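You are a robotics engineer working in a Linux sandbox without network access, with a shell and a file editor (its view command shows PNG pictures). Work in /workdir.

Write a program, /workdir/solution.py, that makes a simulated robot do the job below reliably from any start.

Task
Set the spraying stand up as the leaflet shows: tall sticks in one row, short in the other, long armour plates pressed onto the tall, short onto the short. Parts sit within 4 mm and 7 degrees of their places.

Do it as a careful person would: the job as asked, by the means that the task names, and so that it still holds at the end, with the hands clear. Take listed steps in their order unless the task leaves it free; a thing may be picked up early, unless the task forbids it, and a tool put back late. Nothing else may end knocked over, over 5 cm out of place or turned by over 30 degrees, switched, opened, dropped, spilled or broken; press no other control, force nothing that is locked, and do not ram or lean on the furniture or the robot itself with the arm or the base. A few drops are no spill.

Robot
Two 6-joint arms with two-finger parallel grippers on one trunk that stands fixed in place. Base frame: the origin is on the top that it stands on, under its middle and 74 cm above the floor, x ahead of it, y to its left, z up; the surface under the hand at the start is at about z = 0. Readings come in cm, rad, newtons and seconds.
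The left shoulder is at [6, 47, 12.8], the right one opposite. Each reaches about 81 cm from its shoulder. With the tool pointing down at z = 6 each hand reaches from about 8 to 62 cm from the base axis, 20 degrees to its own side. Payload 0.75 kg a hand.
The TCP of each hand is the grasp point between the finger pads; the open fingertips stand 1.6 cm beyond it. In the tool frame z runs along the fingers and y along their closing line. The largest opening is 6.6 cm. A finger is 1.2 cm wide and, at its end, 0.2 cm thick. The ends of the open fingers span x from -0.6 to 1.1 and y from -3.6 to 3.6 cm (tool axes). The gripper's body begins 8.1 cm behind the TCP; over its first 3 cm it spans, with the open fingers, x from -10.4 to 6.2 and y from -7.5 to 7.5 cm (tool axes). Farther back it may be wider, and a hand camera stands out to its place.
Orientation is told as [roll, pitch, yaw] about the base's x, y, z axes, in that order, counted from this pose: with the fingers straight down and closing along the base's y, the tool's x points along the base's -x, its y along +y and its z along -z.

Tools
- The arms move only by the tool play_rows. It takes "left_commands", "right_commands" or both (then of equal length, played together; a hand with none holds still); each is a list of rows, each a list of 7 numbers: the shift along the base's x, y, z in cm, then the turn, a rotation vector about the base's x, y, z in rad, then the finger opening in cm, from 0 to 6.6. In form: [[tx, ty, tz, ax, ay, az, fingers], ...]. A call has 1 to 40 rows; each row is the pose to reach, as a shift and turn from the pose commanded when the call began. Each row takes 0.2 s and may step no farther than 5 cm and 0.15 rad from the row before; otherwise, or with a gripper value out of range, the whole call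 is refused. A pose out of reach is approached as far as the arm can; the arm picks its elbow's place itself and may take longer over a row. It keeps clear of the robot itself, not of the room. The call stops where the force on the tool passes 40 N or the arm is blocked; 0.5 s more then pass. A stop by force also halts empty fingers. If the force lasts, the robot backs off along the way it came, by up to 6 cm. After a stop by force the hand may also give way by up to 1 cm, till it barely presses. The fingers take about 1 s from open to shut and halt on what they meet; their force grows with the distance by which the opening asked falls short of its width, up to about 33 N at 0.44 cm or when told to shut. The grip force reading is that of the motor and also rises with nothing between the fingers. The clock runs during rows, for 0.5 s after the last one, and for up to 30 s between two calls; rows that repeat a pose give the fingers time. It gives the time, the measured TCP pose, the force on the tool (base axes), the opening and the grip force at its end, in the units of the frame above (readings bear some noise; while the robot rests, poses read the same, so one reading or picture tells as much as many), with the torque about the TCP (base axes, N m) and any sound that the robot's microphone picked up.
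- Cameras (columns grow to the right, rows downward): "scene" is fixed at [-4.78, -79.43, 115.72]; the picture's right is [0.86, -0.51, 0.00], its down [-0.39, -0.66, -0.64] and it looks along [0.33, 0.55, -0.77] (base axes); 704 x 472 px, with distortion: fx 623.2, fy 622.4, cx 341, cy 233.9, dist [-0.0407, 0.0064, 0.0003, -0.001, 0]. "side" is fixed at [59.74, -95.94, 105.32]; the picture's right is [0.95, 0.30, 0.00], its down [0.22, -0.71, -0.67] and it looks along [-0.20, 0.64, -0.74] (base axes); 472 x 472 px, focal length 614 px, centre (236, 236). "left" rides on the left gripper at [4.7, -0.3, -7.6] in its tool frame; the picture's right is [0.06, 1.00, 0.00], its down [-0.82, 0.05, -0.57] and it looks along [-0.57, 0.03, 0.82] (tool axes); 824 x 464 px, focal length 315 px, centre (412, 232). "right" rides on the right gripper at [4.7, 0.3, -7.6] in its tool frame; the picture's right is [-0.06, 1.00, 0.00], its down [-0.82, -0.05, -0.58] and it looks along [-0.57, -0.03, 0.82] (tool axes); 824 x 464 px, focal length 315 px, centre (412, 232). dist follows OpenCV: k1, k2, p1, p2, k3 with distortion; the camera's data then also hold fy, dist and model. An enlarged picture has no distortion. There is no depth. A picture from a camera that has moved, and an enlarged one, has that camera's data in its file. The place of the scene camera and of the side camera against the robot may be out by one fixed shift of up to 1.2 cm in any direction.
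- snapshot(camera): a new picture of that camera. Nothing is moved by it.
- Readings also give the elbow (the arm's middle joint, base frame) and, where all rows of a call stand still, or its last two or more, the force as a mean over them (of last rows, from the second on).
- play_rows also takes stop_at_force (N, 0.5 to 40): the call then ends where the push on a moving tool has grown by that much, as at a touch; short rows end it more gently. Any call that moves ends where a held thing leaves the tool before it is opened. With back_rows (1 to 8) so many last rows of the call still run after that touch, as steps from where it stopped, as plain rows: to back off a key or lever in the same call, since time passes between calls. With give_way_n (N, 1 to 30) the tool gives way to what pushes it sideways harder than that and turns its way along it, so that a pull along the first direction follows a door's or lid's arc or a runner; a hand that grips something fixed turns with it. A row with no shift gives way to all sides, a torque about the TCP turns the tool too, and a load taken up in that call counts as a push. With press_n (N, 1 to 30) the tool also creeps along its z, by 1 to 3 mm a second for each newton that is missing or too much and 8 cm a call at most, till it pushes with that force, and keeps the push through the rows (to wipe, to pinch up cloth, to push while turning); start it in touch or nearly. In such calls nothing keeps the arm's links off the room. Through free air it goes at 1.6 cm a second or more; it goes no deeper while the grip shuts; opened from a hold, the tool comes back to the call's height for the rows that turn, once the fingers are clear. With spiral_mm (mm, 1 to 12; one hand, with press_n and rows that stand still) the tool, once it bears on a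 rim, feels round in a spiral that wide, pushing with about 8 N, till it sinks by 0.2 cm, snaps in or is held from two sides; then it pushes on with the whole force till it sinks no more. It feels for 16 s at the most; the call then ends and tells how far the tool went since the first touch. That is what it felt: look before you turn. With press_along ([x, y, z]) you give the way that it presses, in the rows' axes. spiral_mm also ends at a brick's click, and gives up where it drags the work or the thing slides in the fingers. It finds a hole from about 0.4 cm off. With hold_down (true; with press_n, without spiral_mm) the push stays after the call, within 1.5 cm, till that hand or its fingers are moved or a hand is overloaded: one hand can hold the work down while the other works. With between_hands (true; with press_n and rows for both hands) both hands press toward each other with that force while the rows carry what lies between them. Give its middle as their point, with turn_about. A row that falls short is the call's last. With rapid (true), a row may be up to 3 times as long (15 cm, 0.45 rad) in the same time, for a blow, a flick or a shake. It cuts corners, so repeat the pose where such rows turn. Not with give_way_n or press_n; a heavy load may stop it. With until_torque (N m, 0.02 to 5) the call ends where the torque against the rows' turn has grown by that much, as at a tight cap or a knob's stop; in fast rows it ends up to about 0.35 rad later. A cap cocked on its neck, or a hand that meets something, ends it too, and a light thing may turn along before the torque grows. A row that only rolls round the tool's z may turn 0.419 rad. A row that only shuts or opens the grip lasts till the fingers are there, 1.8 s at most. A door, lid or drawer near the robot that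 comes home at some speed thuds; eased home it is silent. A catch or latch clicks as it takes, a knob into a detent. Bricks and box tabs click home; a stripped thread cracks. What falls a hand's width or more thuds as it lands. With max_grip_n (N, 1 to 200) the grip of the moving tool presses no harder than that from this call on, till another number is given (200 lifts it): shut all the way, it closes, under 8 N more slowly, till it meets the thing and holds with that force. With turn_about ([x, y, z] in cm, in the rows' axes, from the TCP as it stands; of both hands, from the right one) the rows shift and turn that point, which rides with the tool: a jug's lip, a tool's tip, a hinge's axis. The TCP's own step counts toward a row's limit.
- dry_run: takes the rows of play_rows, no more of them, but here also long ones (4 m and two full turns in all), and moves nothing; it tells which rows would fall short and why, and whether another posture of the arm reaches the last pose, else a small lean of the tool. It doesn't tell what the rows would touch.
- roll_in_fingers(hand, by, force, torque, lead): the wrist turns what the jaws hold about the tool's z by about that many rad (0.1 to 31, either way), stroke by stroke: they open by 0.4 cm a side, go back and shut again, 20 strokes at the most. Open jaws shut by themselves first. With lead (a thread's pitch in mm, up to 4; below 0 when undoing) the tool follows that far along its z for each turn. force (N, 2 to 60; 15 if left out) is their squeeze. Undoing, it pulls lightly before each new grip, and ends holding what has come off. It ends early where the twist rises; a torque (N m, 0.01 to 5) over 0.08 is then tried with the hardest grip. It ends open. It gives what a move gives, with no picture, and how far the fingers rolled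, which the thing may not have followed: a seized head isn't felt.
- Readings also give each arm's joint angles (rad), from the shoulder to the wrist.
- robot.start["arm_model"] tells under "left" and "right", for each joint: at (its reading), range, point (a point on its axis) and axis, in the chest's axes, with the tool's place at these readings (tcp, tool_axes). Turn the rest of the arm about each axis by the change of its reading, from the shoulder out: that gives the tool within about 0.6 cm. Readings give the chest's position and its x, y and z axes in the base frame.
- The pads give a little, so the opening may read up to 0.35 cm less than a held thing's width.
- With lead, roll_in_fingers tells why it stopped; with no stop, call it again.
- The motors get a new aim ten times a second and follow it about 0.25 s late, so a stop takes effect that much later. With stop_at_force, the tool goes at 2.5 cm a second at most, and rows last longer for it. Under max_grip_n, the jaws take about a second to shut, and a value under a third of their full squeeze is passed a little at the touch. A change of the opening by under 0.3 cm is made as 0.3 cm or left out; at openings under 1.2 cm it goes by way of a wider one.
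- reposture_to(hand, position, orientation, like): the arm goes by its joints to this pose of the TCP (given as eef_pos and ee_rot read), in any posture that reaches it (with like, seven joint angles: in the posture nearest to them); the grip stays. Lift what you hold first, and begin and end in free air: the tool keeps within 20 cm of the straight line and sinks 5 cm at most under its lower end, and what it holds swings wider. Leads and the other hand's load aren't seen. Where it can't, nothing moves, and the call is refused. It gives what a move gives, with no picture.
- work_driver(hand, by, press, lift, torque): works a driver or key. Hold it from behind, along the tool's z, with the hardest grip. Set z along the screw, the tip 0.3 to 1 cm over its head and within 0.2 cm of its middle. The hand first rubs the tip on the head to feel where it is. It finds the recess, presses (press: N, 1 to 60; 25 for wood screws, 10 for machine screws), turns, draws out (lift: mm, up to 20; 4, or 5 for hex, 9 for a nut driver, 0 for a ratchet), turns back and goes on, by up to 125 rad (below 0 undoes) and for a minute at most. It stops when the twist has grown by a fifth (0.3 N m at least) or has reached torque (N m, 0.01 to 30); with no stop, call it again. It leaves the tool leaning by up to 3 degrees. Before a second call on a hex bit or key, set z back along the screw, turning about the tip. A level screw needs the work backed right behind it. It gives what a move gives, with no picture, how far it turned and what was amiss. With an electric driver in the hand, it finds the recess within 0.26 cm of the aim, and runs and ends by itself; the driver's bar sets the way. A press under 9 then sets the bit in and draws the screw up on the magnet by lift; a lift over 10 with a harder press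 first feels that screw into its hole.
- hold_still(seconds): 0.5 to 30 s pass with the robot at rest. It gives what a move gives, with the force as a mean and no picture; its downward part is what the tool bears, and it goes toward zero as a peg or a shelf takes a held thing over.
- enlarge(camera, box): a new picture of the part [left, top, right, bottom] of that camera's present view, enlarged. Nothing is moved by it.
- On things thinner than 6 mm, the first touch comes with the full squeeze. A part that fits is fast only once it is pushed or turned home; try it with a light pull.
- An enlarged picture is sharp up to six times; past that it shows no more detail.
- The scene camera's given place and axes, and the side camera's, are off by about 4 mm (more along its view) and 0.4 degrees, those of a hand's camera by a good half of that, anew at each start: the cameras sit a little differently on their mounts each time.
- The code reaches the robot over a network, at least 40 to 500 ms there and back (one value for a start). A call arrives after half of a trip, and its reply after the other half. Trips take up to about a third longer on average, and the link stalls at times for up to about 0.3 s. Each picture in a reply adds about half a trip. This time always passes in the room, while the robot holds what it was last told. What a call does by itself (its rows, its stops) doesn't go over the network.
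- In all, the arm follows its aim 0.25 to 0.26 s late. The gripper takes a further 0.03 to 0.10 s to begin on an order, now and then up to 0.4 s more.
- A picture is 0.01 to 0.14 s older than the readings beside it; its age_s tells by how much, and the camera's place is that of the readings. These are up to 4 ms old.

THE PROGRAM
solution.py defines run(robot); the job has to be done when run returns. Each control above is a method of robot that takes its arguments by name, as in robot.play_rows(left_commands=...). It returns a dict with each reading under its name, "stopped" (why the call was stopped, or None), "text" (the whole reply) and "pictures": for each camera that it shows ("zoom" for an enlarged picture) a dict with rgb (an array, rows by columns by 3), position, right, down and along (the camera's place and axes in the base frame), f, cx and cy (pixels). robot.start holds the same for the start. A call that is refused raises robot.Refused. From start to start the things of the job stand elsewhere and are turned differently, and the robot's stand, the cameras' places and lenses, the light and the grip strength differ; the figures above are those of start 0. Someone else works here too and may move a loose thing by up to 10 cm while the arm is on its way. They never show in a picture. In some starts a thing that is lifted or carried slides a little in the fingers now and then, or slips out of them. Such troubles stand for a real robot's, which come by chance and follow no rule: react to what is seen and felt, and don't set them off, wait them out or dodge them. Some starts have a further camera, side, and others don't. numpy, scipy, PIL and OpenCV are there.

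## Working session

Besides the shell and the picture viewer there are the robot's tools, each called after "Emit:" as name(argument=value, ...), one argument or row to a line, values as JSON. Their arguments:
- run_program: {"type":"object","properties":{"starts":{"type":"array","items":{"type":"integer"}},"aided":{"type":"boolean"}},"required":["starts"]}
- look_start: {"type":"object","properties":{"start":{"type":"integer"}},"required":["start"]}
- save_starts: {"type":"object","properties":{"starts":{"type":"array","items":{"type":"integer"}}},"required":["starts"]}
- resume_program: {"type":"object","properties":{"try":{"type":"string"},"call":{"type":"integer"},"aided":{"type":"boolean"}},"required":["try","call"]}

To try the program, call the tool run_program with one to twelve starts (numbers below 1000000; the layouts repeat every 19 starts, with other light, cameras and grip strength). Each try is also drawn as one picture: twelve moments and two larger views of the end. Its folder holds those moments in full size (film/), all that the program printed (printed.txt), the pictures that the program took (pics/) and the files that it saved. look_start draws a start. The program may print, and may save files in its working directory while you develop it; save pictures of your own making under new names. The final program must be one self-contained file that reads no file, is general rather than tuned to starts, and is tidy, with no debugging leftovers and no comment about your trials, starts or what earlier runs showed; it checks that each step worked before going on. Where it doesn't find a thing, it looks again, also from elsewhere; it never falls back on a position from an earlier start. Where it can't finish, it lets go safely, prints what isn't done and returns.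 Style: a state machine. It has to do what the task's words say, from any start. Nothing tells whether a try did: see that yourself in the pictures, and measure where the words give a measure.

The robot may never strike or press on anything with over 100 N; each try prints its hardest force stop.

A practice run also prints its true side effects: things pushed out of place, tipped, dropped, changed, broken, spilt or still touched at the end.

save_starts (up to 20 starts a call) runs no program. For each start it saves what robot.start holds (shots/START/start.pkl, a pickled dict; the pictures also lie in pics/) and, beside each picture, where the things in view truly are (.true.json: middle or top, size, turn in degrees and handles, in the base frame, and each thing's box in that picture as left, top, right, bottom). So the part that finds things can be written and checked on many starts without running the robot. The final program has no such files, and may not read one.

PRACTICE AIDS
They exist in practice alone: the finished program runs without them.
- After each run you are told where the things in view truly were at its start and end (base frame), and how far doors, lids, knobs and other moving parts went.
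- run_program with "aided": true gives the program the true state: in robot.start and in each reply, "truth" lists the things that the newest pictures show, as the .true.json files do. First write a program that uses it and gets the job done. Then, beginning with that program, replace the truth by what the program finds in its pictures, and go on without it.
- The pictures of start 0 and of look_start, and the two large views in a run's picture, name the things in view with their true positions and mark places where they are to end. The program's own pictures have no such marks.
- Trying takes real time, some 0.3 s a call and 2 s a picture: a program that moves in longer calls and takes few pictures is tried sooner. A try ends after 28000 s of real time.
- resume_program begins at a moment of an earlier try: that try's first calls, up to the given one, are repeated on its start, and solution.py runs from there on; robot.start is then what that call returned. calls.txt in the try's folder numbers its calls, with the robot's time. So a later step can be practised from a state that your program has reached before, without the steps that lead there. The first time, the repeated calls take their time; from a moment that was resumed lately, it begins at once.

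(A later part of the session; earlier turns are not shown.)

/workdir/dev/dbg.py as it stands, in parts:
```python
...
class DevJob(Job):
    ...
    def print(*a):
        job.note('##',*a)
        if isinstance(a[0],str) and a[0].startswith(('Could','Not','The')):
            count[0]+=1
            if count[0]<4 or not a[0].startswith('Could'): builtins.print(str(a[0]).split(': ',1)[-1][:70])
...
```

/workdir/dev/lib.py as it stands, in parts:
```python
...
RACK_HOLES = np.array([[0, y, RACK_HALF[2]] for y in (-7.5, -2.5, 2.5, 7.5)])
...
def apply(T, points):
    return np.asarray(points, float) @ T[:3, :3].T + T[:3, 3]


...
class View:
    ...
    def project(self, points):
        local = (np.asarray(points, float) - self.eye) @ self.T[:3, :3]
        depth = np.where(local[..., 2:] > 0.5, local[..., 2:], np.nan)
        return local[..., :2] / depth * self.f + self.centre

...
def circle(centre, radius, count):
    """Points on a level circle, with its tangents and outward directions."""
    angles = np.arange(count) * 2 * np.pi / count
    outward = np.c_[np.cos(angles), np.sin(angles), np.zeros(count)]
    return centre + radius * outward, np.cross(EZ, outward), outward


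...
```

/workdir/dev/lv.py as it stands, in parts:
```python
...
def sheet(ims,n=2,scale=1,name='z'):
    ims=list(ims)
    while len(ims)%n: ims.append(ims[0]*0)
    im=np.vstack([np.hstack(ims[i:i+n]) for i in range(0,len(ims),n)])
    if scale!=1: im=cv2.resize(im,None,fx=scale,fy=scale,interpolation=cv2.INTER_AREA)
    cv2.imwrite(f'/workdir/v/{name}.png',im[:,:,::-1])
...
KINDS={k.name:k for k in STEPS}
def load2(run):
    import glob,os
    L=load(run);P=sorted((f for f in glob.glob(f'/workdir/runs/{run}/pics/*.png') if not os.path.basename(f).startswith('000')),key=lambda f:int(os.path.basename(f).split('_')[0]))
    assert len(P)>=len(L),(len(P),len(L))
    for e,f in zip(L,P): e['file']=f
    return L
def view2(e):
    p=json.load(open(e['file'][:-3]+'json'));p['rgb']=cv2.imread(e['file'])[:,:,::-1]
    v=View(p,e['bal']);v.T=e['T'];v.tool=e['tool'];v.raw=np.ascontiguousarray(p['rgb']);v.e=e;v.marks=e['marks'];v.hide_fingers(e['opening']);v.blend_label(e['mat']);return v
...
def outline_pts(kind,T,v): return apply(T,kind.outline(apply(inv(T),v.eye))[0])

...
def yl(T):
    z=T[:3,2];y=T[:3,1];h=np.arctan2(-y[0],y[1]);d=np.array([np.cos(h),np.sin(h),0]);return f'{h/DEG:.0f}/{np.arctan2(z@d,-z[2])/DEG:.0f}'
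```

Emit:
run_program(
  starts=[19,26,33,31,36,20,22,25,30,32,35,37],
  aided=true,
)

```text
start 19: the program ran to its end; ended at 630 s after 323 calls; force stops 0; side effects: none; picture: runs/048_start19/film.png
truly, at the start (base frame, cm): tall painting stick middle [44.0, 9.0, 6.1], turned -90.0 degrees; tall painting stick middle [44.0, 14.0, 6.1], turned -90.0 degrees; tall painting stick middle [44.0, 19.0, 6.1], turned -90.0 degrees; tall painting stick middle [44.0, 24.0, 6.1], turned -90.0 degrees; short painting stick middle [44.0, -29.0, 4.6], turned -90.0 degrees; short painting stick middle [44.0, -34.0, 4.6], turned -90.0 degrees; short painting stick middle [44.0, -39.0, 4.6], turned -90.0 degrees; short painting stick middle [44.0, -44.0, 4.6], turned -90.0 degrees; long bent armour plate middle [35.1, 4.6, 1.5], turned -14.0 degrees; long bent armour plate middle [48.5, 31.4, 1.0], turned -19.0 degrees; long bent armour plate middle [15.6, -7.0, 0.7], turned -141.0 degrees; long bent armour plate middle [25.6, 23.4, 1.5], turned 119.0 degrees; short bent armour plate middle [38.7, -24.5, 1.5], turned 83.0 degrees; short bent armour plate middle [46.2, -48.2, 1.5], turned 133.0 degrees; short bent armour plate middle [23.2, -6.7, 1.5], turned 99.0 degrees; short bent armour plate middle [27.6, -32.7, 1.5], turned 81.0 degrees
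truly, at the end (base frame, cm): tall painting stick middle [44.2, -18.0, 6.5], turned 74.0 degrees; tall painting stick middle [44.1, -7.2, 6.5], turned -165.0 degrees; tall painting stick middle [44.2, -12.7, 6.5], turned -152.0 degrees; tall painting stick middle [44.1, -1.8, 6.5], turned -118.0 degrees; short painting stick middle [44.0, -29.0, 4.6], turned -90.0 degrees; short painting stick middle [44.0, -34.0, 4.6], turned -90.0 degrees; short painting stick middle [44.0, -39.0, 4.6], turned -90.0 degrees; short painting stick middle [44.0, -44.0, 4.6], turned -90.0 degrees; long bent armour plate middle [35.1, 4.6, 1.5], turned -14.0 degrees; long bent armour plate middle [48.5, 31.4, 1.0], turned -19.0 degrees; long bent armour plate middle [15.6, -7.0, 0.7], turned -141.0 degrees; long bent armour plate middle [25.6, 23.4, 1.5], turned 118.0 degrees; short bent armour plate middle [38.7, -24.5, 1.5], turned 83.0 degrees; short bent armour plate middle [46.2, -48.2, 1.5], turned 133.0 degrees; short bent armour plate middle [23.2, -6.7, 1.5], turned 99.0 degrees; short bent armour plate middle [27.6, -32.7, 1.5], turned 81.0 degrees
long plate 1, long plate 2, long plate 3, long plate 4, short stick 1,
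real 897 cpu 106 troubles 0

start 26: the program ran to its end; ended at 469 s after 187 calls; force stops 0; side effects: none; picture: runs/048_start26/film.png
truly, at the start (base frame, cm): tall painting stick middle [44.0, 19.0, 6.1], turned -90.0 degrees; tall painting stick middle [44.0, 24.0, 6.1], turned -90.0 degrees; tall painting stick middle [44.0, 29.0, 6.1], turned -90.0 degrees; tall painting stick middle [44.0, 34.0, 6.1], turned -90.0 degrees; short painting stick middle [44.0, -19.0, 4.6], turned -90.0 degrees; short painting stick middle [44.0, -24.0, 4.6], turned -90.0 degrees; short painting stick middle [44.0, -29.0, 4.6], turned -90.0 degrees; short painting stick middle [44.0, -34.0, 4.6], turned -90.0 degrees; long bent armour plate middle [38.9, 16.5, 1.5], turned 111.0 degrees; long bent armour plate middle [52.7, 27.8, 0.9], turned -116.0 degrees; long bent armour plate middle [28.1, -9.2, 1.5], turned -151.0 degrees; long bent armour plate middle [21.8, 16.7, 1.5], turned 123.0 degrees; short bent armour plate middle [31.7, -0.6, 1.5], turned -16.0 degrees; short bent armour plate middle [42.8, -40.7, 1.2], turned -117.0 degrees; short bent armour plate middle [24.9, -1.0, 1.5], turned -122.0 degrees; short bent armour plate middle [30.0, -23.4, 1.5], turned -44.0 degrees
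truly, at the end (base frame, cm): tall painting stick middle [44.2, -8.1, 6.5], turned -61.0 degrees; tall painting stick middle [44.2, 8.1, 6.5], turned -76.0 degrees; tall painting stick middle [44.2, -2.7, 6.5], turned -134.0 degrees; tall painting stick middle [44.2, 2.7, 6.5], turned -120.0 degrees; short painting stick middle [44.0, -19.0, 4.6], turned -90.0 degrees; short painting stick middle [44.0, -24.0, 4.6], turned -90.0 degrees; short painting stick middle [44.0, -29.0, 4.6], turned -90.0 degrees; short painting stick middle [44.0, -34.0, 4.6], turned -90.0 degrees; long bent armour plate middle [38.9, 16.5, 1.5], turned 111.0 degrees; long bent armour plate middle [52.7, 27.8, 0.9], turned -116.0 degrees; long bent armour plate middle [28.1, -9.2, 1.5], turned -151.0 degrees; long bent armour plate middle [21.8, 16.7, 1.5], turned 123.0 degrees; short bent armour plate middle [31.7, -0.6, 1.5], turned -16.0 degrees; short bent armour plate middle [42.8, -40.8, 1.2], turned -117.0 degrees; short bent armour plate middle [24.9, -1.0, 1.5], turned -122.0 degrees; short bent armour plate middle [30.0, -23.4, 1.5], turned -44.0 degrees
long plate 1, long plate 2, long plate 3, long plate 4, short stick 1,
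real 694 cpu 74 troubles 0

start 33: the program ran to its end; ended at 435 s after 206 calls; force stops 0; side effects: none; picture: runs/048_start33/film.png
truly, at the start (base frame, cm): tall painting stick middle [44.0, 19.0, 6.1], turned -90.0 degrees; tall painting stick middle [44.0, 24.0, 6.1], turned -90.0 degrees; tall painting stick middle [44.0, 29.0, 6.1], turned -90.0 degrees; tall painting stick middle [44.0, 34.0, 6.1], turned -90.0 degrees; short painting stick middle [44.0, -19.0, 4.6], turned -90.0 degrees; short painting stick middle [44.0, -24.0, 4.6], turned -90.0 degrees; short painting stick middle [44.0, -29.0, 4.6], turned -90.0 degrees; short painting stick middle [44.0, -34.0, 4.6], turned -90.0 degrees; long bent armour plate middle [49.6, 12.0, 1.5], turned 90.0 degrees; long bent armour plate middle [37.4, 39.1, 1.5], turned -25.0 degrees; long bent armour plate middle [23.0, -9.2, 1.5], turned 20.0 degrees; long bent armour plate middle [27.6, 30.4, 1.5], turned 125.0 degrees; short bent armour plate middle [43.5, -14.8, 1.5], turned 19.0 degrees; short bent armour plate middle [39.3, -39.3, 1.5], turned -106.0 degrees; short bent armour plate middle [21.1, -2.0, 1.5], turned 168.0 degrees; short bent armour plate middle [14.7, -22.1, 0.7], turned 167.0 degrees
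truly, at the end (base frame, cm): tall painting stick middle [44.2, -8.1, 6.5], turned 149.0 degrees; tall painting stick middle [44.2, -2.7, 6.5], turned -134.0 degrees; tall painting stick middle [44.2, 2.7, 6.5], turned -119.0 degrees; tall painting stick middle [44.2, 8.1, 6.5], turned -90.0 degrees; short painting stick middle [44.0, -19.0, 4.6], turned -90.0 degrees; short painting stick middle [44.0, -24.0, 4.6], turned -90.0 degrees; short painting stick middle [44.0, -29.0, 4.6], turned -90.0 degrees; short painting stick middle [44.0, -34.0, 4.6], turned -90.0 degrees; long bent armour plate middle [49.5, 12.0, 1.5], turned 88.0 degrees; long bent armour plate middle [37.4, 39.1, 1.5], turned -25.0 degrees; long bent armour plate middle [23.0, -9.2, 1.5], turned 20.0 degrees; long bent armour plate middle [27.6, 30.4, 1.5], turned 125.0 degrees; short bent armour plate middle [43.5, -14.8, 1.5], turned 19.0 degrees; short bent armour plate middle [39.3, -39.3, 1.5], turned -106.0 degrees; short bent armour plate middle [21.1, -2.0, 1.5], turned 168.0 degrees; short bent armour plate middle [14.7, -22.1, 0.7], turned 167.0 degrees
long plate 1, long plate 2, long plate 3, long plate 4, short stick 1,
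real 683 cpu 96 troubles 0

start 31: the program ran to its end; ended at 463 s after 215 calls; force stops 0; side effects: none; picture: runs/048_start31/film.png
truly, at the start (base frame, cm): tall painting stick middle [39.0, 19.0, 6.1], turned -90.0 degrees; tall painting stick middle [39.0, 24.0, 6.1], turned -90.0 degrees; tall painting stick middle [39.0, 29.0, 6.1], turned -90.0 degrees; tall painting stick middle [39.0, 34.0, 6.1], turned -90.0 degrees; short painting stick middle [39.0, -19.0, 4.6], turned -90.0 degrees; short painting stick middle [39.0, -24.0, 4.6], turned -90.0 degrees; short painting stick middle [39.0, -29.0, 4.6], turned -90.0 degrees; short painting stick middle [39.0, -34.0, 4.6], turned -90.0 degrees; long bent armour plate middle [33.8, 15.4, 1.5], turned 25.0 degrees; long bent armour plate middle [46.6, 41.2, 0.7], turned -90.0 degrees; long bent armour plate middle [14.5, -3.3, 1.2], turned 44.0 degrees; long bent armour plate middle [8.5, 14.0, 0.7], turned -43.0 degrees; short bent armour plate middle [44.2, -18.7, 1.5], turned 24.0 degrees; short bent armour plate middle [35.1, -29.5, 1.5], turned -151.0 degrees; short bent armour plate middle [20.1, -9.8, 1.5], turned 131.0 degrees; short bent armour plate middle [18.8, -33.8, 1.5], turned 110.0 degrees
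truly, at the end (base frame, cm): tall painting stick middle [39.2, -2.7, 6.5], turned -61.0 degrees; tall painting stick middle [39.2, -8.1, 6.5], turned 177.0 degrees; tall painting stick middle [39.2, 2.7, 6.5], turned -135.0 degrees; tall painting stick middle [39.2, 8.1, 6.5], turned -90.0 degrees; short painting stick middle [39.0, -19.0, 4.6], turned -90.0 degrees; short painting stick middle [39.0, -24.0, 4.6], turned -90.0 degrees; short painting stick middle [39.0, -29.0, 4.6], turned -90.0 degrees; short painting stick middle [39.0, -34.0, 4.6], turned -90.0 degrees; long bent armour plate middle [33.8, 15.4, 1.5], turned 25.0 degrees; long bent armour plate middle [46.6, 41.2, 0.7], turned -90.0 degrees; long bent armour plate middle [14.4, -3.3, 1.2], turned 44.0 degrees; long bent armour plate middle [8.5, 14.0, 0.7], turned -43.0 degrees; short bent armour plate middle [44.2, -18.7, 1.5], turned 24.0 degrees; short bent armour plate middle [35.1, -29.5, 1.5], turned -151.0 degrees; short bent armour plate middle [20.1, -9.8, 1.5], turned 131.0 degrees; short bent armour plate middle [18.8, -33.8, 1.5], turned 110.0 degrees
long plate 1, long plate 2, long plate 3, long plate 4, short stick 1,
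real 710 cpu 116 troubles 0

start 36: the program ran to its end; ended at 607 s after 287 calls; force stops 0; side effects: none; picture: runs/048_start36/film.png
truly, at the start (base frame, cm): tall painting stick middle [44.0, 9.0, 6.1], turned -90.0 degrees; tall painting stick middle [44.0, 14.0, 6.1], turned -90.0 degrees; tall painting stick middle [44.0, 19.0, 6.1], turned -90.0 degrees; tall painting stick middle [44.0, 24.0, 6.1], turned -90.0 degrees; short painting stick middle [44.0, -29.0, 4.6], turned -90.0 degrees; short painting stick middle [44.0, -34.0, 4.6], turned -90.0 degrees; short painting stick middle [44.0, -39.0, 4.6], turned -90.0 degrees; short painting stick middle [44.0, -44.0, 4.6], turned -90.0 degrees; long bent armour plate middle [35.1, 10.7, 1.5], turned 46.0 degrees; long bent armour plate middle [39.8, 20.8, 1.5], turned 168.0 degrees; long bent armour plate middle [24.7, -1.9, 1.5], turned -89.0 degrees; long bent armour plate middle [30.0, -12.5, 1.5], turned 22.0 degrees; short bent armour plate middle [47.7, -26.6, 1.5], turned 128.0 degrees; short bent armour plate middle [35.3, -47.0, 1.5], turned 169.0 degrees; short bent armour plate middle [19.5, -16.3, 1.1], turned -171.0 degrees; short bent armour plate middle [23.6, -40.6, 1.5], turned 172.0 degrees
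truly, at the end (base frame, cm): tall painting stick middle [44.2, -18.1, 6.5], turned 73.0 degrees; tall painting stick middle [44.2, -12.7, 6.5], turned -147.0 degrees; tall painting stick middle [44.2, -7.3, 6.5], turned -105.0 degrees; tall painting stick middle [44.2, -1.9, 6.5], turned -119.0 degrees; short painting stick middle [44.0, -29.0, 4.6], turned -90.0 degrees; short painting stick middle [44.0, -34.0, 4.6], turned -90.0 degrees; short painting stick middle [44.0, -39.0, 4.6], turned -90.0 degrees; short painting stick middle [44.0, -44.0, 4.6], turned -90.0 degrees; long bent armour plate middle [35.1, 10.7, 1.5], turned 46.0 degrees; long bent armour plate middle [39.8, 20.8, 1.5], turned 168.0 degrees; long bent armour plate middle [24.7, -1.9, 1.5], turned -89.0 degrees; long bent armour plate middle [30.0, -12.5, 1.5], turned 22.0 degrees; short bent armour plate middle [47.7, -26.6, 1.5], turned 128.0 degrees; short bent armour plate middle [35.3, -47.0, 1.5], turned 169.0 degrees; short bent armour plate middle [19.4, -16.3, 1.1], turned -171.0 degrees; short bent armour plate middle [23.6, -40.6, 1.5], turned 171.0 degrees
long plate 1, long plate 2, long plate 3, long plate 4, short stick 1,
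real 877 cpu 105 troubles 0

start 20: the program ran to its end; ended at 388 s after 189 calls; force stops 0; side effects: none; picture: runs/048_start20/film.png
truly, at the start (base frame, cm): tall painting stick middle [44.0, 14.0, 6.1], turned -90.0 degrees; tall painting stick middle [44.0, 19.0, 6.1], turned -90.0 degrees; tall painting stick middle [44.0, 24.0, 6.1], turned -90.0 degrees; tall painting stick middle [44.0, 29.0, 6.1], turned -90.0 degrees; short painting stick middle [44.0, -24.0, 4.6], turned -90.0 degrees; short painting stick middle [44.0, -29.0, 4.6], turned -90.0 degrees; short painting stick middle [44.0, -34.0, 4.6], turned -90.0 degrees; short painting stick middle [44.0, -39.0, 4.6], turned -90.0 degrees; long bent armour plate middle [39.4, 10.6, 1.5], turned -24.0 degrees; long bent armour plate middle [36.6, 22.6, 1.5], turned -140.0 degrees; long bent armour plate middle [19.0, -15.4, 1.1], turned -20.0 degrees; long bent armour plate middle [29.9, 9.1, 1.5], turned 1.0 degrees; short bent armour plate middle [40.9, -22.0, 1.5], turned 89.0 degrees; short bent armour plate middle [30.9, -42.6, 1.5], turned -150.0 degrees; short bent armour plate middle [23.4, -22.9, 1.5], turned -75.0 degrees; short bent armour plate middle [23.0, -36.0, 1.5], turned 30.0 degrees
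truly, at the end (base frame, cm): tall painting stick middle [44.2, -13.1, 6.5], turned -15.0 degrees; tall painting stick middle [44.2, 3.1, 6.5], turned -91.0 degrees; tall painting stick middle [44.2, -7.7, 6.5], turned -90.0 degrees; tall painting stick middle [44.2, -2.3, 6.5], turned -78.0 degrees; short painting stick middle [44.0, -24.0, 4.6], turned -90.0 degrees; short painting stick middle [44.0, -29.0, 4.6], turned -90.0 degrees; short painting stick middle [44.0, -34.0, 4.6], turned -90.0 degrees; short painting stick middle [44.0, -39.0, 4.6], turned -90.0 degrees; long bent armour plate middle [39.4, 10.6, 1.5], turned -24.0 degrees; long bent armour plate middle [36.6, 22.6, 1.5], turned -140.0 degrees; long bent armour plate middle [19.0, -15.4, 1.1], turned -20.0 degrees; long bent armour plate middle [29.9, 9.1, 1.5], turned 1.0 degrees; short bent armour plate middle [40.9, -22.0, 1.5], turned 89.0 degrees; short bent armour plate middle [30.9, -42.6, 1.5], turned -150.0 degrees; short bent armour plate middle [23.4, -22.9, 1.5], turned -75.0 degrees; short bent armour plate middle [23.0, -36.0, 1.5], turned 30.0 degrees
long plate 1, long plate 2, long plate 3, long plate 4, short stick 1,
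real 652 cpu 85 troubles 0

start 22: the program ran to its end; ended at 389 s after 247 calls; force stops 0; side effects: none; picture: runs/048_start22/film.png
truly, at the start (base frame, cm): tall painting stick middle [44.0, 19.0, 6.1], turned -90.0 degrees; tall painting stick middle [44.0, 24.0, 6.1], turned -90.0 degrees; tall painting stick middle [44.0, 29.0, 6.1], turned -90.0 degrees; tall painting stick middle [44.0, 34.0, 6.1], turned -90.0 degrees; short painting stick middle [44.0, -19.0, 4.6], turned -90.0 degrees; short painting stick middle [44.0, -24.0, 4.6], turned -90.0 degrees; short painting stick middle [44.0, -29.0, 4.6], turned -90.0 degrees; short painting stick middle [44.0, -34.0, 4.6], turned -90.0 degrees; long bent armour plate middle [48.3, 16.0, 1.5], turned 71.0 degrees; long bent armour plate middle [31.6, 37.7, 1.5], turned 63.0 degrees; long bent armour plate middle [22.7, 22.3, 1.5], turned 138.0 degrees; long bent armour plate middle [27.0, 1.4, 1.5], turned 35.0 degrees; short bent armour plate middle [44.5, -14.9, 1.5], turned -143.0 degrees; short bent armour plate middle [51.5, -30.4, 1.0], turned -89.0 degrees; short bent armour plate middle [26.1, 8.8, 1.5], turned 76.0 degrees; short bent armour plate middle [24.0, -25.1, 1.5], turned -17.0 degrees
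truly, at the end (base frame, cm): tall painting stick middle [48.1, 17.6, 1.4], turned 159.0 degrees; tall painting stick middle [44.0, 24.1, 6.1], turned -87.0 degrees; tall painting stick middle [44.0, 29.0, 6.1], turned -90.0 degrees; tall painting stick middle [44.0, 34.0, 6.1], turned -90.0 degrees; short painting stick middle [44.0, -19.0, 4.6], turned -90.0 degrees; short painting stick middle [44.0, -24.0, 4.6], turned -90.0 degrees; short painting stick middle [44.0, -29.0, 4.6], turned -90.0 degrees; short painting stick middle [44.0, -34.0, 4.6], turned -90.0 degrees; long bent armour plate middle [49.7, 15.4, 1.5], turned 86.0 degrees; long bent armour plate middle [31.6, 37.7, 1.5], turned 63.0 degrees; long bent armour plate middle [22.7, 22.3, 1.5], turned 138.0 degrees; long bent armour plate middle [27.0, 1.4, 1.5], turned 35.0 degrees; short bent armour plate middle [44.5, -14.9, 1.5], turned -143.0 degrees; short bent armour plate middle [51.5, -30.4, 1.0], turned -90.0 degrees; short bent armour plate middle [26.1, 8.8, 1.5], turned 76.0 degrees; short bent armour plate middle [24.0, -25.1, 1.5], turned -17.0 degrees
the tall stick misses its hole
the tall stick misses its hole
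the tall stick misses its hole
no gutter
tall stick 1, tall stick 2, tall stick 3, tall stick 4, long plate 1, 
real 783 cpu 81 troubles 9

start 25: the program ran to its end; ended at 405 s after 198 calls; force stops 0; side effects: none; picture: runs/048_start25/film.png
truly, at the start (base frame, cm): tall painting stick middle [39.0, 19.0, 6.1], turned -90.0 degrees; tall painting stick middle [39.0, 24.0, 6.1], turned -90.0 degrees; tall painting stick middle [39.0, 29.0, 6.1], turned -90.0 degrees; tall painting stick middle [39.0, 34.0, 6.1], turned -90.0 degrees; short painting stick middle [39.0, -19.0, 4.6], turned -90.0 degrees; short painting stick middle [39.0, -24.0, 4.6], turned -90.0 degrees; short painting stick middle [39.0, -29.0, 4.6], turned -90.0 degrees; short painting stick middle [39.0, -34.0, 4.6], turned -90.0 degrees; long bent armour plate middle [26.3, -9.1, 1.5], turned 150.0 degrees; long bent armour plate middle [26.6, 39.2, 1.5], turned -12.0 degrees; long bent armour plate middle [22.6, 7.8, 1.5], turned -118.0 degrees; long bent armour plate middle [16.7, 16.4, 1.5], turned -46.0 degrees; short bent armour plate middle [26.5, -1.2, 1.5], turned 69.0 degrees; short bent armour plate middle [26.3, -34.2, 1.5], turned 84.0 degrees; short bent armour plate middle [23.0, -20.1, 1.5], turned -138.0 degrees; short bent armour plate middle [14.2, -23.9, 0.7], turned 74.0 degrees
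truly, at the end (base frame, cm): tall painting stick middle [39.2, -8.1, 6.5], turned 28.0 degrees; tall painting stick middle [39.2, 8.1, 6.5], turned -74.0 degrees; tall painting stick middle [39.2, -2.7, 6.5], turned -77.0 degrees; tall painting stick middle [39.2, 2.7, 6.5], turned -105.0 degrees; short painting stick middle [39.0, -19.0, 4.6], turned -90.0 degrees; short painting stick middle [39.0, -24.0, 4.6], turned -90.0 degrees; short painting stick middle [39.0, -29.0, 4.6], turned -90.0 degrees; short painting stick middle [39.0, -34.0, 4.6], turned -90.0 degrees; long bent armour plate middle [26.3, -9.1, 1.5], turned 150.0 degrees; long bent armour plate middle [26.6, 39.2, 1.5], turned -12.0 degrees; long bent armour plate middle [16.7, 16.4, 1.5], turned -46.0 degrees; short bent armour plate middle [26.3, -34.2, 1.5], turned 84.0 degrees; short bent armour plate middle [23.0, -20.1, 1.5], turned -138.0 degrees; short bent armour plate middle [14.2, -23.9, 0.7], turned 74.0 degrees; duster middle [18.1, -66.2, 1.6], its own corners [[12.3, -72.6, 0.1], [8.3, -65.4, 0.3], [26.8, -64.3, 0.1], [24.7, -73.1, 0.1]], 27% lying open
long plate 1, long plate 2, long plate 3, long plate 4, short stick 1,
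real 627 cpu 67 troubles 0

start 30: the program ran to its end; ended at 416 s after 193 calls; force stops 0; side effects: none; picture: runs/048_start30/film.png
truly, at the start (base frame, cm): tall painting stick middle [44.0, 19.0, 6.1], turned -90.0 degrees; tall painting stick middle [44.0, 24.0, 6.1], turned -90.0 degrees; tall painting stick middle [44.0, 29.0, 6.1], turned -90.0 degrees; tall painting stick middle [44.0, 34.0, 6.1], turned -90.0 degrees; short painting stick middle [44.0, -19.0, 4.6], turned -90.0 degrees; short painting stick middle [44.0, -24.0, 4.6], turned -90.0 degrees; short painting stick middle [44.0, -29.0, 4.6], turned -90.0 degrees; short painting stick middle [44.0, -34.0, 4.6], turned -90.0 degrees; long bent armour plate middle [38.9, 16.7, 1.5], turned 84.0 degrees; long bent armour plate middle [51.8, 37.8, 1.2], turned 149.0 degrees; long bent armour plate middle [19.1, -1.1, 1.2], turned -6.0 degrees; long bent armour plate middle [23.1, 23.8, 1.5], turned -173.0 degrees; short bent armour plate middle [43.6, -14.0, 1.5], turned 171.0 degrees; short bent armour plate middle [43.7, -38.4, 1.5], turned -47.0 degrees; short bent armour plate middle [19.2, -7.3, 0.9], turned 74.0 degrees; short bent armour plate middle [24.3, -31.3, 1.5], turned -177.0 degrees
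truly, at the end (base frame, cm): tall painting stick middle [44.2, -8.0, 6.5], turned -93.0 degrees; tall painting stick middle [44.2, -2.6, 6.5], turned -135.0 degrees; tall painting stick middle [44.2, 2.7, 6.5], turned -119.0 degrees; tall painting stick middle [44.2, 8.1, 6.5], turned -90.0 degrees; short painting stick middle [44.0, -19.0, 4.6], turned -90.0 degrees; short painting stick middle [44.0, -24.0, 4.6], turned -90.0 degrees; short painting stick middle [44.0, -29.0, 4.6], turned -90.0 degrees; short painting stick middle [44.0, -34.0, 4.6], turned -90.0 degrees; long bent armour plate middle [38.9, 16.7, 1.5], turned 84.0 degrees; long bent armour plate middle [51.8, 37.8, 1.2], turned 149.0 degrees; long bent armour plate middle [19.1, -1.1, 1.1], turned -6.0 degrees; long bent armour plate middle [23.1, 23.8, 1.5], turned -173.0 degrees; short bent armour plate middle [43.6, -14.0, 1.5], turned 170.0 degrees; short bent armour plate middle [43.7, -38.4, 1.5], turned -48.0 degrees; short bent armour plate middle [19.2, -7.3, 0.9], turned 74.0 degrees; short bent armour plate middle [24.3, -31.3, 1.5], turned -177.0 degrees
the tall stick does not come over its place
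long plate 1, long plate 2, long plate 3, long plate 4, short stick 1,
real 608 cpu 78 troubles 1

start 32: the program ran to its end; ended at 463 s after 217 calls; force stops 0; side effects: none; picture: runs/048_start32/film.png
truly, at the start (base frame, cm): tall painting stick middle [39.0, 19.0, 6.1], turned -90.0 degrees; tall painting stick middle [39.0, 24.0, 6.1], turned -90.0 degrees; tall painting stick middle [39.0, 29.0, 6.1], turned -90.0 degrees; tall painting stick middle [39.0, 34.0, 6.1], turned -90.0 degrees; short painting stick middle [39.0, -19.0, 4.6], turned -90.0 degrees; short painting stick middle [39.0, -24.0, 4.6], turned -90.0 degrees; short painting stick middle [39.0, -29.0, 4.6], turned -90.0 degrees; short painting stick middle [39.0, -34.0, 4.6], turned -90.0 degrees; long bent armour plate middle [27.9, 10.2, 1.5], turned -90.0 degrees; long bent armour plate middle [28.8, 39.3, 1.5], turned 61.0 degrees; long bent armour plate middle [18.5, 19.4, 1.5], turned 12.0 degrees; long bent armour plate middle [19.4, 3.2, 1.5], turned 47.0 degrees; short bent armour plate middle [43.4, -14.7, 1.5], turned -16.0 degrees; short bent armour plate middle [37.0, -39.1, 1.5], turned -68.0 degrees; short bent armour plate middle [23.6, -7.4, 1.5], turned -124.0 degrees; short bent armour plate middle [15.9, -29.8, 1.5], turned 150.0 degrees
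truly, at the end (base frame, cm): tall painting stick middle [39.2, -2.7, 6.5], turned -134.0 degrees; tall painting stick middle [39.2, -8.1, 6.5], turned -154.0 degrees; tall painting stick middle [39.2, 2.7, 6.5], turned -134.0 degrees; tall painting stick middle [39.2, 8.1, 6.5], turned -90.0 degrees; short painting stick middle [39.0, -19.0, 4.6], turned -90.0 degrees; short painting stick middle [39.0, -24.0, 4.6], turned -90.0 degrees; short painting stick middle [39.0, -29.0, 4.6], turned -90.0 degrees; short painting stick middle [39.0, -34.0, 4.6], turned -90.0 degrees; long bent armour plate middle [27.9, 10.2, 1.5], turned -90.0 degrees; long bent armour plate middle [28.8, 39.3, 1.5], turned 61.0 degrees; long bent armour plate middle [18.5, 19.4, 1.5], turned 12.0 degrees; long bent armour plate middle [19.4, 3.2, 1.5], turned 47.0 degrees; short bent armour plate middle [43.4, -14.7, 1.5], turned -16.0 degrees; short bent armour plate middle [37.0, -39.1, 1.5], turned -68.0 degrees; short bent armour plate middle [23.6, -7.4, 1.5], turned -124.0 degrees; short bent armour plate middle [15.9, -29.8, 1.5], turned 150.0 degrees
long plate 1, long plate 2, long plate 3, long plate 4, short stick 1,
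real 655 cpu 97 troubles 0

start 35: the program ran to its end; ended at 385 s after 188 calls; force stops 0; side effects: none; picture: runs/048_start35/film.png
truly, at the start (base frame, cm): tall painting stick middle [44.0, 14.0, 6.1], turned -90.0 degrees; tall painting stick middle [44.0, 19.0, 6.1], turned -90.0 degrees; tall painting stick middle [44.0, 24.0, 6.1], turned -90.0 degrees; tall painting stick middle [44.0, 29.0, 6.1], turned -90.0 degrees; short painting stick middle [44.0, -24.0, 4.6], turned -90.0 degrees; short painting stick middle [44.0, -29.0, 4.6], turned -90.0 degrees; short painting stick middle [44.0, -34.0, 4.6], turned -90.0 degrees; short painting stick middle [44.0, -39.0, 4.6], turned -90.0 degrees; long bent armour plate middle [31.2, -2.1, 1.5], turned 13.0 degrees; long bent armour plate middle [30.1, 32.7, 1.5], turned 161.0 degrees; long bent armour plate middle [18.1, -14.3, 0.7], turned 177.0 degrees; long bent armour plate middle [27.2, -7.0, 1.5], turned -142.0 degrees; short bent armour plate middle [32.6, -16.5, 1.5], turned 142.0 degrees; short bent armour plate middle [50.4, -42.9, 1.5], turned -17.0 degrees; short bent armour plate middle [21.1, -0.9, 1.5], turned -41.0 degrees; short bent armour plate middle [20.0, -34.3, 1.3], turned -54.0 degrees
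truly, at the end (base frame, cm): tall painting stick middle [44.2, -13.1, 6.5], turned 121.0 degrees; tall painting stick middle [44.2, -7.7, 6.5], turned -105.0 degrees; tall painting stick middle [44.2, -2.3, 6.5], turned -135.0 degrees; tall painting stick middle [44.2, 3.1, 6.5], turned -90.0 degrees; short painting stick middle [44.0, -24.0, 4.6], turned -90.0 degrees; short painting stick middle [44.0, -29.0, 4.6], turned -90.0 degrees; short painting stick middle [44.0, -34.0, 4.6], turned -90.0 degrees; short painting stick middle [44.0, -39.0, 4.6], turned -90.0 degrees; long bent armour plate middle [31.2, -2.1, 1.5], turned 13.0 degrees; long bent armour plate middle [30.1, 32.7, 1.5], turned 161.0 degrees; long bent armour plate middle [18.1, -14.3, 0.7], turned 177.0 degrees; long bent armour plate middle [27.2, -7.0, 1.5], turned -142.0 degrees; short bent armour plate middle [32.6, -16.5, 1.5], turned 142.0 degrees; short bent armour plate middle [50.4, -42.9, 1.5], turned -17.0 degrees; short bent armour plate middle [21.1, -0.9, 1.5], turned -41.0 degrees; short bent armour plate middle [20.0, -34.3, 1.3], turned -54.0 degrees
long plate 1, long plate 2, long plate 3, long plate 4, short stick 1,
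real 598 cpu 76 troubles 0

start 37: the program ran to its end; ended at 399 s after 185 calls; force stops 0; side effects: none; picture: runs/048_start37/film.png
truly, at the start (base frame, cm): tall painting stick middle [44.0, 19.0, 6.1], turned -90.0 degrees; tall painting stick middle [44.0, 24.0, 6.1], turned -90.0 degrees; tall painting stick middle [44.0, 29.0, 6.1], turned -90.0 degrees; tall painting stick middle [44.0, 34.0, 6.1], turned -90.0 degrees; short painting stick middle [44.0, -19.0, 4.6], turned -90.0 degrees; short painting stick middle [44.0, -24.0, 4.6], turned -90.0 degrees; short painting stick middle [44.0, -29.0, 4.6], turned -90.0 degrees; short painting stick middle [44.0, -34.0, 4.6], turned -90.0 degrees; long bent armour plate middle [31.5, 20.9, 1.5], turned -11.0 degrees; long bent armour plate middle [40.1, 25.7, 1.5], turned -93.0 degrees; long bent armour plate middle [14.6, -4.9, 0.7], turned 108.0 degrees; long bent armour plate middle [13.3, 5.8, 0.7], turned 149.0 degrees; short bent armour plate middle [38.7, 15.9, 1.5], turned 17.0 degrees; short bent armour plate middle [32.9, -30.7, 1.5], turned 11.0 degrees; short bent armour plate middle [25.5, -0.5, 1.5], turned 59.0 degrees; short bent armour plate middle [19.9, -27.7, 1.3], turned 147.0 degrees
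truly, at the end (base frame, cm): tall painting stick middle [44.2, -8.1, 6.5], turned -58.0 degrees; tall painting stick middle [44.2, 8.1, 6.5], turned -77.0 degrees; tall painting stick middle [44.2, -2.7, 6.5], turned -76.0 degrees; tall painting stick middle [44.2, 2.7, 6.5], turned -119.0 degrees; short painting stick middle [44.0, -19.0, 4.6], turned -90.0 degrees; short painting stick middle [44.0, -24.0, 4.6], turned -90.0 degrees; short painting stick middle [44.0, -29.0, 4.6], turned -90.0 degrees; short painting stick middle [44.0, -34.0, 4.6], turned -90.0 degrees; long bent armour plate middle [31.5, 20.9, 1.5], turned -11.0 degrees; long bent armour plate middle [40.1, 25.7, 1.5], turned -93.0 degrees; long bent armour plate middle [14.6, -4.9, 0.7], turned 108.0 degrees; long bent armour plate middle [13.3, 5.8, 0.7], turned 149.0 degrees; short bent armour plate middle [38.7, 15.9, 1.5], turned 17.0 degrees; short bent armour plate middle [32.9, -30.7, 1.5], turned 10.0 degrees; short bent armour plate middle [25.5, -0.5, 1.5], turned 59.0 degrees; short bent armour plate middle [19.9, -27.7, 1.3], turned 147.0 degrees
long plate 1, long plate 2, long plate 3, long plate 4, short stick 1,
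real 593 cpu 67 troubles 0
```

```bash
cd /workdir; cp -r src src_048; cut -c1-210 runs/048_start22/trace.txt | head -70; for s in 19 26 33 31 36 20 25 30 32 35 37; do echo -n "$s: shoves $(grep -c 'CHOOSE>SHOVE' runs/048_start$s/trace.txt) "; grep NEEDED runs/048_start$s/trace.txt; done
```

```text
ORIENT>CHOOSE call 0-28 look 12 t None cpu 28.5 [0, 0, 0, 0]
APPROACH>GRIP call 28-31 look 13 t None cpu 0.6 
GRIP>CARRY call 31-38 look 14 t 105.0 cpu 0.2 
CARRY>ALIGN call 38-40 look 15 t 107.6 cpu 0.3 
ALIGN>INSERT call 40-47 look 18 t None cpu 1.4 
INSERT>RELEASE call 47-54 look 19 t 123.7 cpu 0.2 
RELEASE>CHECK call 54-56 look 19 t 127.8 cpu 0.0 
CHECK>CHOOSE call 56-57 look 20 t None cpu 0.8 
APPROACH>GRIP call 57-59 look 21 t None cpu 0.5 
GRIP>CARRY call 59-67 look 22 t 145.5 cpu 0.2 
CARRY>ALIGN call 67-69 look 23 t 148.1 cpu 0.2 
ALIGN>INSERT call 69-73 look 25 t None cpu 1.1 
INSERT>RELEASE call 73-78 look 26 t 158.0 cpu 0.2 
RELEASE>CHECK call 78-80 look 26 t 161.6 cpu 0.0 
CHECK>CHOOSE call 80-81 look 27 t None cpu 0.8 
APPROACH>GRIP call 81-83 look 28 t None cpu 1.4 
GRIP>CARRY call 83-90 look 29 t 179.9 cpu 0.2 
CARRY>ALIGN call 90-92 look 30 t 182.5 cpu 0.2 
ALIGN>INSERT call 92-100 look 33 t None cpu 1.3 
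## Could not put a stick into its hole: the tall stick misses its hole
INSERT>RECOVER call 100-103 look 34 t None cpu 0.2 
RECOVER>CARRY call 103-105 look 34 t 198.5 cpu 0.0 
CARRY>ALIGN call 105-107 look 35 t 200.1 cpu 0.2 
ALIGN>INSERT call 107-115 look 38 t None cpu 1.4 
## Could not put a stick into its hole: the tall stick misses its hole
INSERT>RECOVER call 115-118 look 39 t None cpu 0.2 
RECOVER>CARRY call 118-120 look 39 t 216.1 cpu 0.0 
CARRY>ALIGN call 120-122 look 40 t 217.7 cpu 0.3 
ALIGN>INSERT call 122-125 look 42 t None cpu 1.3 
## Could not put a stick into its hole: the tall stick misses its hole
INSERT>RECOVER call 125-129 look 43 t None cpu 0.2 
RECOVER>CARRY call 129-131 look 43 t 229.8 cpu 0.0 
CARRY>ALIGN call 131-133 look 44 t 231.4 cpu 0.2 
ALIGN>INSERT call 133-138 look 47 t None cpu 1.4 
## Could not put a stick into its hole: the tall stick misses its hole
INSERT>RECOVER call 138-142 look 48 t None cpu 0.2 
RECOVER>CARRY call 142-144 look 48 t 244.8 cpu 0.0 
CARRY>ALIGN call 144-146 look 49 t 246.4 cpu 0.2 
ALIGN>INSERT call 146-149 look 51 t None cpu 1.1 
## Could not put a stick into its hole: the tall stick misses its hole
INSERT>RECOVER call 149-155 look 52 t None cpu 0.2 
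RECOVER>CARRY call 155-157 look 52 t 260.4 cpu 0.0 
CARRY>ALIGN call 157-159 look 53 t 262.0 cpu 0.2 
ALIGN>INSERT call 159-166 look 56 t None cpu 1.3 
## Could not put a stick into its hole: the tall stick misses its hole
INSERT>RECOVER call 166-170 look 57 t None cpu 0.2 
RECOVER>CARRY call 170-176 look 57 t 282.5 cpu 0.0 
CARRY>ALIGN call 176-178 look 58 t 284.1 cpu 0.2 
ALIGN>INSERT call 178-187 look 61 t None cpu 1.3 
## Could not put a stick into its hole: the tall stick misses its hole
INSERT>RECOVER call 187-193 look 62 t None cpu 0.2 
RECOVER>CARRY call 193-195 look 62 t 304.6 cpu 0.0 
CARRY>ALIGN call 195-197 look 63 t 306.2 cpu 0.2 
ALIGN>INSERT call 197-204 look 66 t None cpu 1.4 
## Could not put a stick into its hole: the tall stick misses its hole
INSERT>RECOVER call 204-207 look 67 t None cpu 0.2 
RECOVER>CARRY call 207-209 look 67 t 320.1 cpu 0.0 
CARRY>ALIGN call 209-211 look 68 t 321.7 cpu 0.2 
ALIGN>INSERT call 211-218 look 71 t None cpu 1.2 
INSERT>RELEASE call 218-225 look 72 t 339.3 cpu 0.2 
RELEASE>CHECK call 225-227 look 72 t 342.6 cpu 0.0 
CHECK>CHOOSE call 227-228 look 73 t None cpu 0.7 
APPROACH>GRIP call 228-232 look 75 t None cpu 2.0 
## Could not close the fingers on the part: the fingers closed to 0.0 cm on a tall stick
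GRIP>RECOVER call 232-241 look 76 t 367.0 cpu 0.1 
RECOVER>CHOOSE call 241-244 look 77 t None cpu 1.2 
APPROACH>CHOOSE call 244-246 look 78 t None cpu 2.3 
## Not done: tall stick 1, tall stick 2, tall stick 3, tall stick 4, long plate 1, long plate 2, long plate 3, long plate 4, short stick 1, short stick 2, short stick 3, short stick 4, short plate 1, short plat
FINISH>FINISH call 246-247 look 78 t 389.2 cpu 0.0 
19: shoves 2 ## NEEDED [(array([15.71,  0.76,  0.6 ]), 90)]
26: shoves 1 ## NEEDED [(array([16.3, -4. ,  0.6]), 90)]
33: shoves 2 ## NEEDED [(array([16.48,  2.14,  0.6 ]), 90)]
31: shoves 3 ## NEEDED [(array([16.5,  2.3,  0.6]), 90)]
36: shoves 3 ## NEEDED [(array([15.3, -2.7,  0.6]), 90)]
20: shoves 1 ## NEEDED [(array([16. ,  0.7,  0.6]), 90)]
25: shoves 1 ## NEEDED [(array([16.36, -6.96,  0.6 ]), 90)]
30: shoves 0 ## NEEDED [(array([16.5 , -0.46,  0.6 ]), 90)]
32: shoves 1 ## NEEDED [(array([16.3,  2.3,  0.6]), 90)]
35: shoves 1 ## NEEDED [(array([16.04, -4.06,  0.6 ]), 90)]
37: shoves 1 ## NEEDED [(array([15.88,  2.64,  0.6 ]), 90)]
```

```bash
cd /workdir/dev; cat > q10.py <<'EOF'
from lv import *
run='048_start22';L=load2(run);ims=[]
for i in list(range(12,40))+list(range(68,78)):
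    e=L[i]
    ts=[(np.array(t['centre']),t['tilt']) for t in (e['truth'] or []) if 'tall' in t['name']]
    h=e['hold'];est=(e['tool']@h[1]) if h else None
    print(i,e['state'],e['arm'],yl(e['tool']),'est',est[:3,3] if h else None,est[:3,2] if h else '', 'truth',ts[0] if ts else None)
print({k:r[:3,3] for k,r in L[30]['racks'].items()})
for i in (30,31,32,33,37,38,42,47):
    e=L[i];v=view2(e);im=v.raw.copy();h=e['hold'];k=KINDS[h[0]]
    for p in v.project(outline_pts(k,e['tool']@h[1],v)): cv2.circle(im,tuple(p.round().astype(int)),1,(0,255,0),-1)
    for hole in apply(e['racks']['tall stick'],RACK_HOLES): 
        p=v.project(hole)
        if np.isfinite(p).all(): cv2.circle(im,tuple(p.round().astype(int)),3,(0,255,255),1)
    im=im[60:400,212:612].copy();cv2.putText(im,str(i),(5,20),0,0.7,(255,255,0),2);ims.append(im)
sheet(ims,4,1)
EOF
python q10.py
```

```text
12 APPROACH left 5/60 est None  truth (array([44. , 19. ,  6.1]), 0)
13 GRIP left 5/60 est None  truth (array([44. , 19. ,  6.1]), 0)
14 CARRY left 5/60 est [44.44 24.42  9.18] [-0.    0.01  1.  ] truth (array([44. , 19. ,  6.1]), 0)
15 ALIGN left 15/60 est [44.46 24.65  9.06] [ 0.   -0.01  1.  ] truth (array([44. , 19. ,  6.1]), 0)
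16 ALIGN left 14/60 est [44.31 24.73  7.94] [ 0.   -0.02  1.  ] truth (array([44. , 19. ,  6.1]), 0)
17 ALIGN left 13/60 est [44.35 24.58  7.82] [ 0.   -0.02  1.  ] truth (array([44. , 19. ,  6.1]), 0)
18 INSERT left 11/61 est [44.29 24.55  6.71] [-0.   -0.03  1.  ] truth (array([44. , 19. ,  6.1]), 0)
19 CHECK left 11/60 est None  truth (array([44. , 19. ,  6.1]), 0)
20 APPROACH left 5/60 est None  truth (array([44. , 19. ,  6.1]), 0)
21 GRIP left 5/60 est None  truth (array([44. , 19. ,  6.1]), 0)
22 CARRY left 5/60 est [44.78 24.38  9.5 ] [0. 0. 1.] truth (array([44. , 19. ,  6.1]), 0)
23 ALIGN left 15/60 est [44.29 24.52  9.03] [-0.   -0.01  1.  ] truth (array([44. , 19. ,  6.1]), 0)
24 ALIGN left 14/60 est [44.34 24.73  7.88] [ 0.   -0.01  1.  ] truth (array([44. , 19. ,  6.1]), 0)
25 INSERT left 13/60 est [44.42 24.67  6.58] [ 0.   -0.02  1.  ] truth (array([44. , 19. ,  6.1]), 0)
26 CHECK left 12/59 est None  truth (array([44. , 19. ,  6.1]), 0)
27 APPROACH left 50/61 est None  truth (array([44. , 19. ,  6.1]), 0)
28 GRIP left 50/61 est None  truth (array([44. , 19. ,  6.1]), 0)
29 CARRY left 50/59 est [44.76 18.85  9.72] [-0.02  0.03  1.  ] truth (array([44.4, 18.4,  9.5]), 0)
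30 ALIGN left 60/60 est [44.49 19.43  9.59] [-0.01  0.01  1.  ] truth (array([44.2, 18.9,  9.4]), 1)
31 ALIGN left 59/60 est [44.37 19.85  7.99] [ 0.01 -0.01  1.  ] truth (array([44. , 19.3,  7.8]), 2)
32 ALIGN left 58/61 est [44.56 19.67  7.9 ] [ 0.01 -0.03  1.  ] truth (array([44.2, 19.1,  7.7]), 2)
33 INSERT left 56/62 est [44.65 19.18  7.84] [-0.   -0.03  1.  ] truth (array([44.2, 18.8,  7.7]), 6)
34 CARRY left 56/60 est [44.48 19.14  7.95] [ 0.04 -0.04  1.  ] truth (array([44.3, 18.6,  7.8]), 5)
35 ALIGN left 61/60 est [44.6  19.77  8.75] [0.01 0.   1.  ] truth (array([44.3, 19.4,  8.6]), 4)
36 ALIGN left 60/60 est [44.43 19.87  7.86] [ 0.   -0.01  1.  ] truth (array([44.2, 19.4,  7.8]), 4)
37 ALIGN left 59/60 est [44.43 19.75  7.86] [-0.   -0.01  1.  ] truth (array([44.2, 19.4,  7.7]), 5)
38 INSERT left 58/61 est [44.56 19.54  7.82] [-0.02 -0.02  1.  ] truth (array([44.2, 19.2,  7.7]), 6)
39 CARRY left 58/60 est [44.37 19.49  7.81] [ 0.02 -0.02  1.  ] truth (array([44.2, 19.2,  7.7]), 7)
68 ALIGN left 60/60 est [44.46 19.46  8.76] [ 0.01 -0.    1.  ] truth (array([44.7, 20.1,  9.2]), 24)
69 ALIGN left 60/60 est [44.37 19.74  7.99] [ 0.01 -0.01  1.  ] truth (array([44.6, 20.3,  8.5]), 24)
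70 ALIGN left 59/60 est [44.46 19.68  7.74] [ 0.01 -0.01  1.  ] truth (array([44.7, 20.3,  8.2]), 24)
71 INSERT left 59/60 est [44.47 19.75  6.94] [ 0.01 -0.01  1.  ] truth (array([44.7, 20.3,  7.4]), 24)
72 CHECK left 56/61 est None  truth (array([48.1, 17.6,  1.4]), 90)
73 APPROACH left 58/8 est None  truth (array([48.1, 17.6,  1.4]), 90)
74 APPROACH left 68/11 est None  truth (array([48.1, 17.6,  1.4]), 90)
75 GRIP left 68/11 est None  truth (array([48.1, 17.6,  1.4]), 90)
76 RECOVER left 68/11 est None  truth (array([48.1, 17.6,  1.4]), 90)
77 APPROACH left 68/21 est None  truth (array([48.1, 17.6,  1.4]), 90)
{'tall stick': array([44.37, 27.16,  1.75]), 'short stick': array([ 44.82, -25.94,   1.75])}
```

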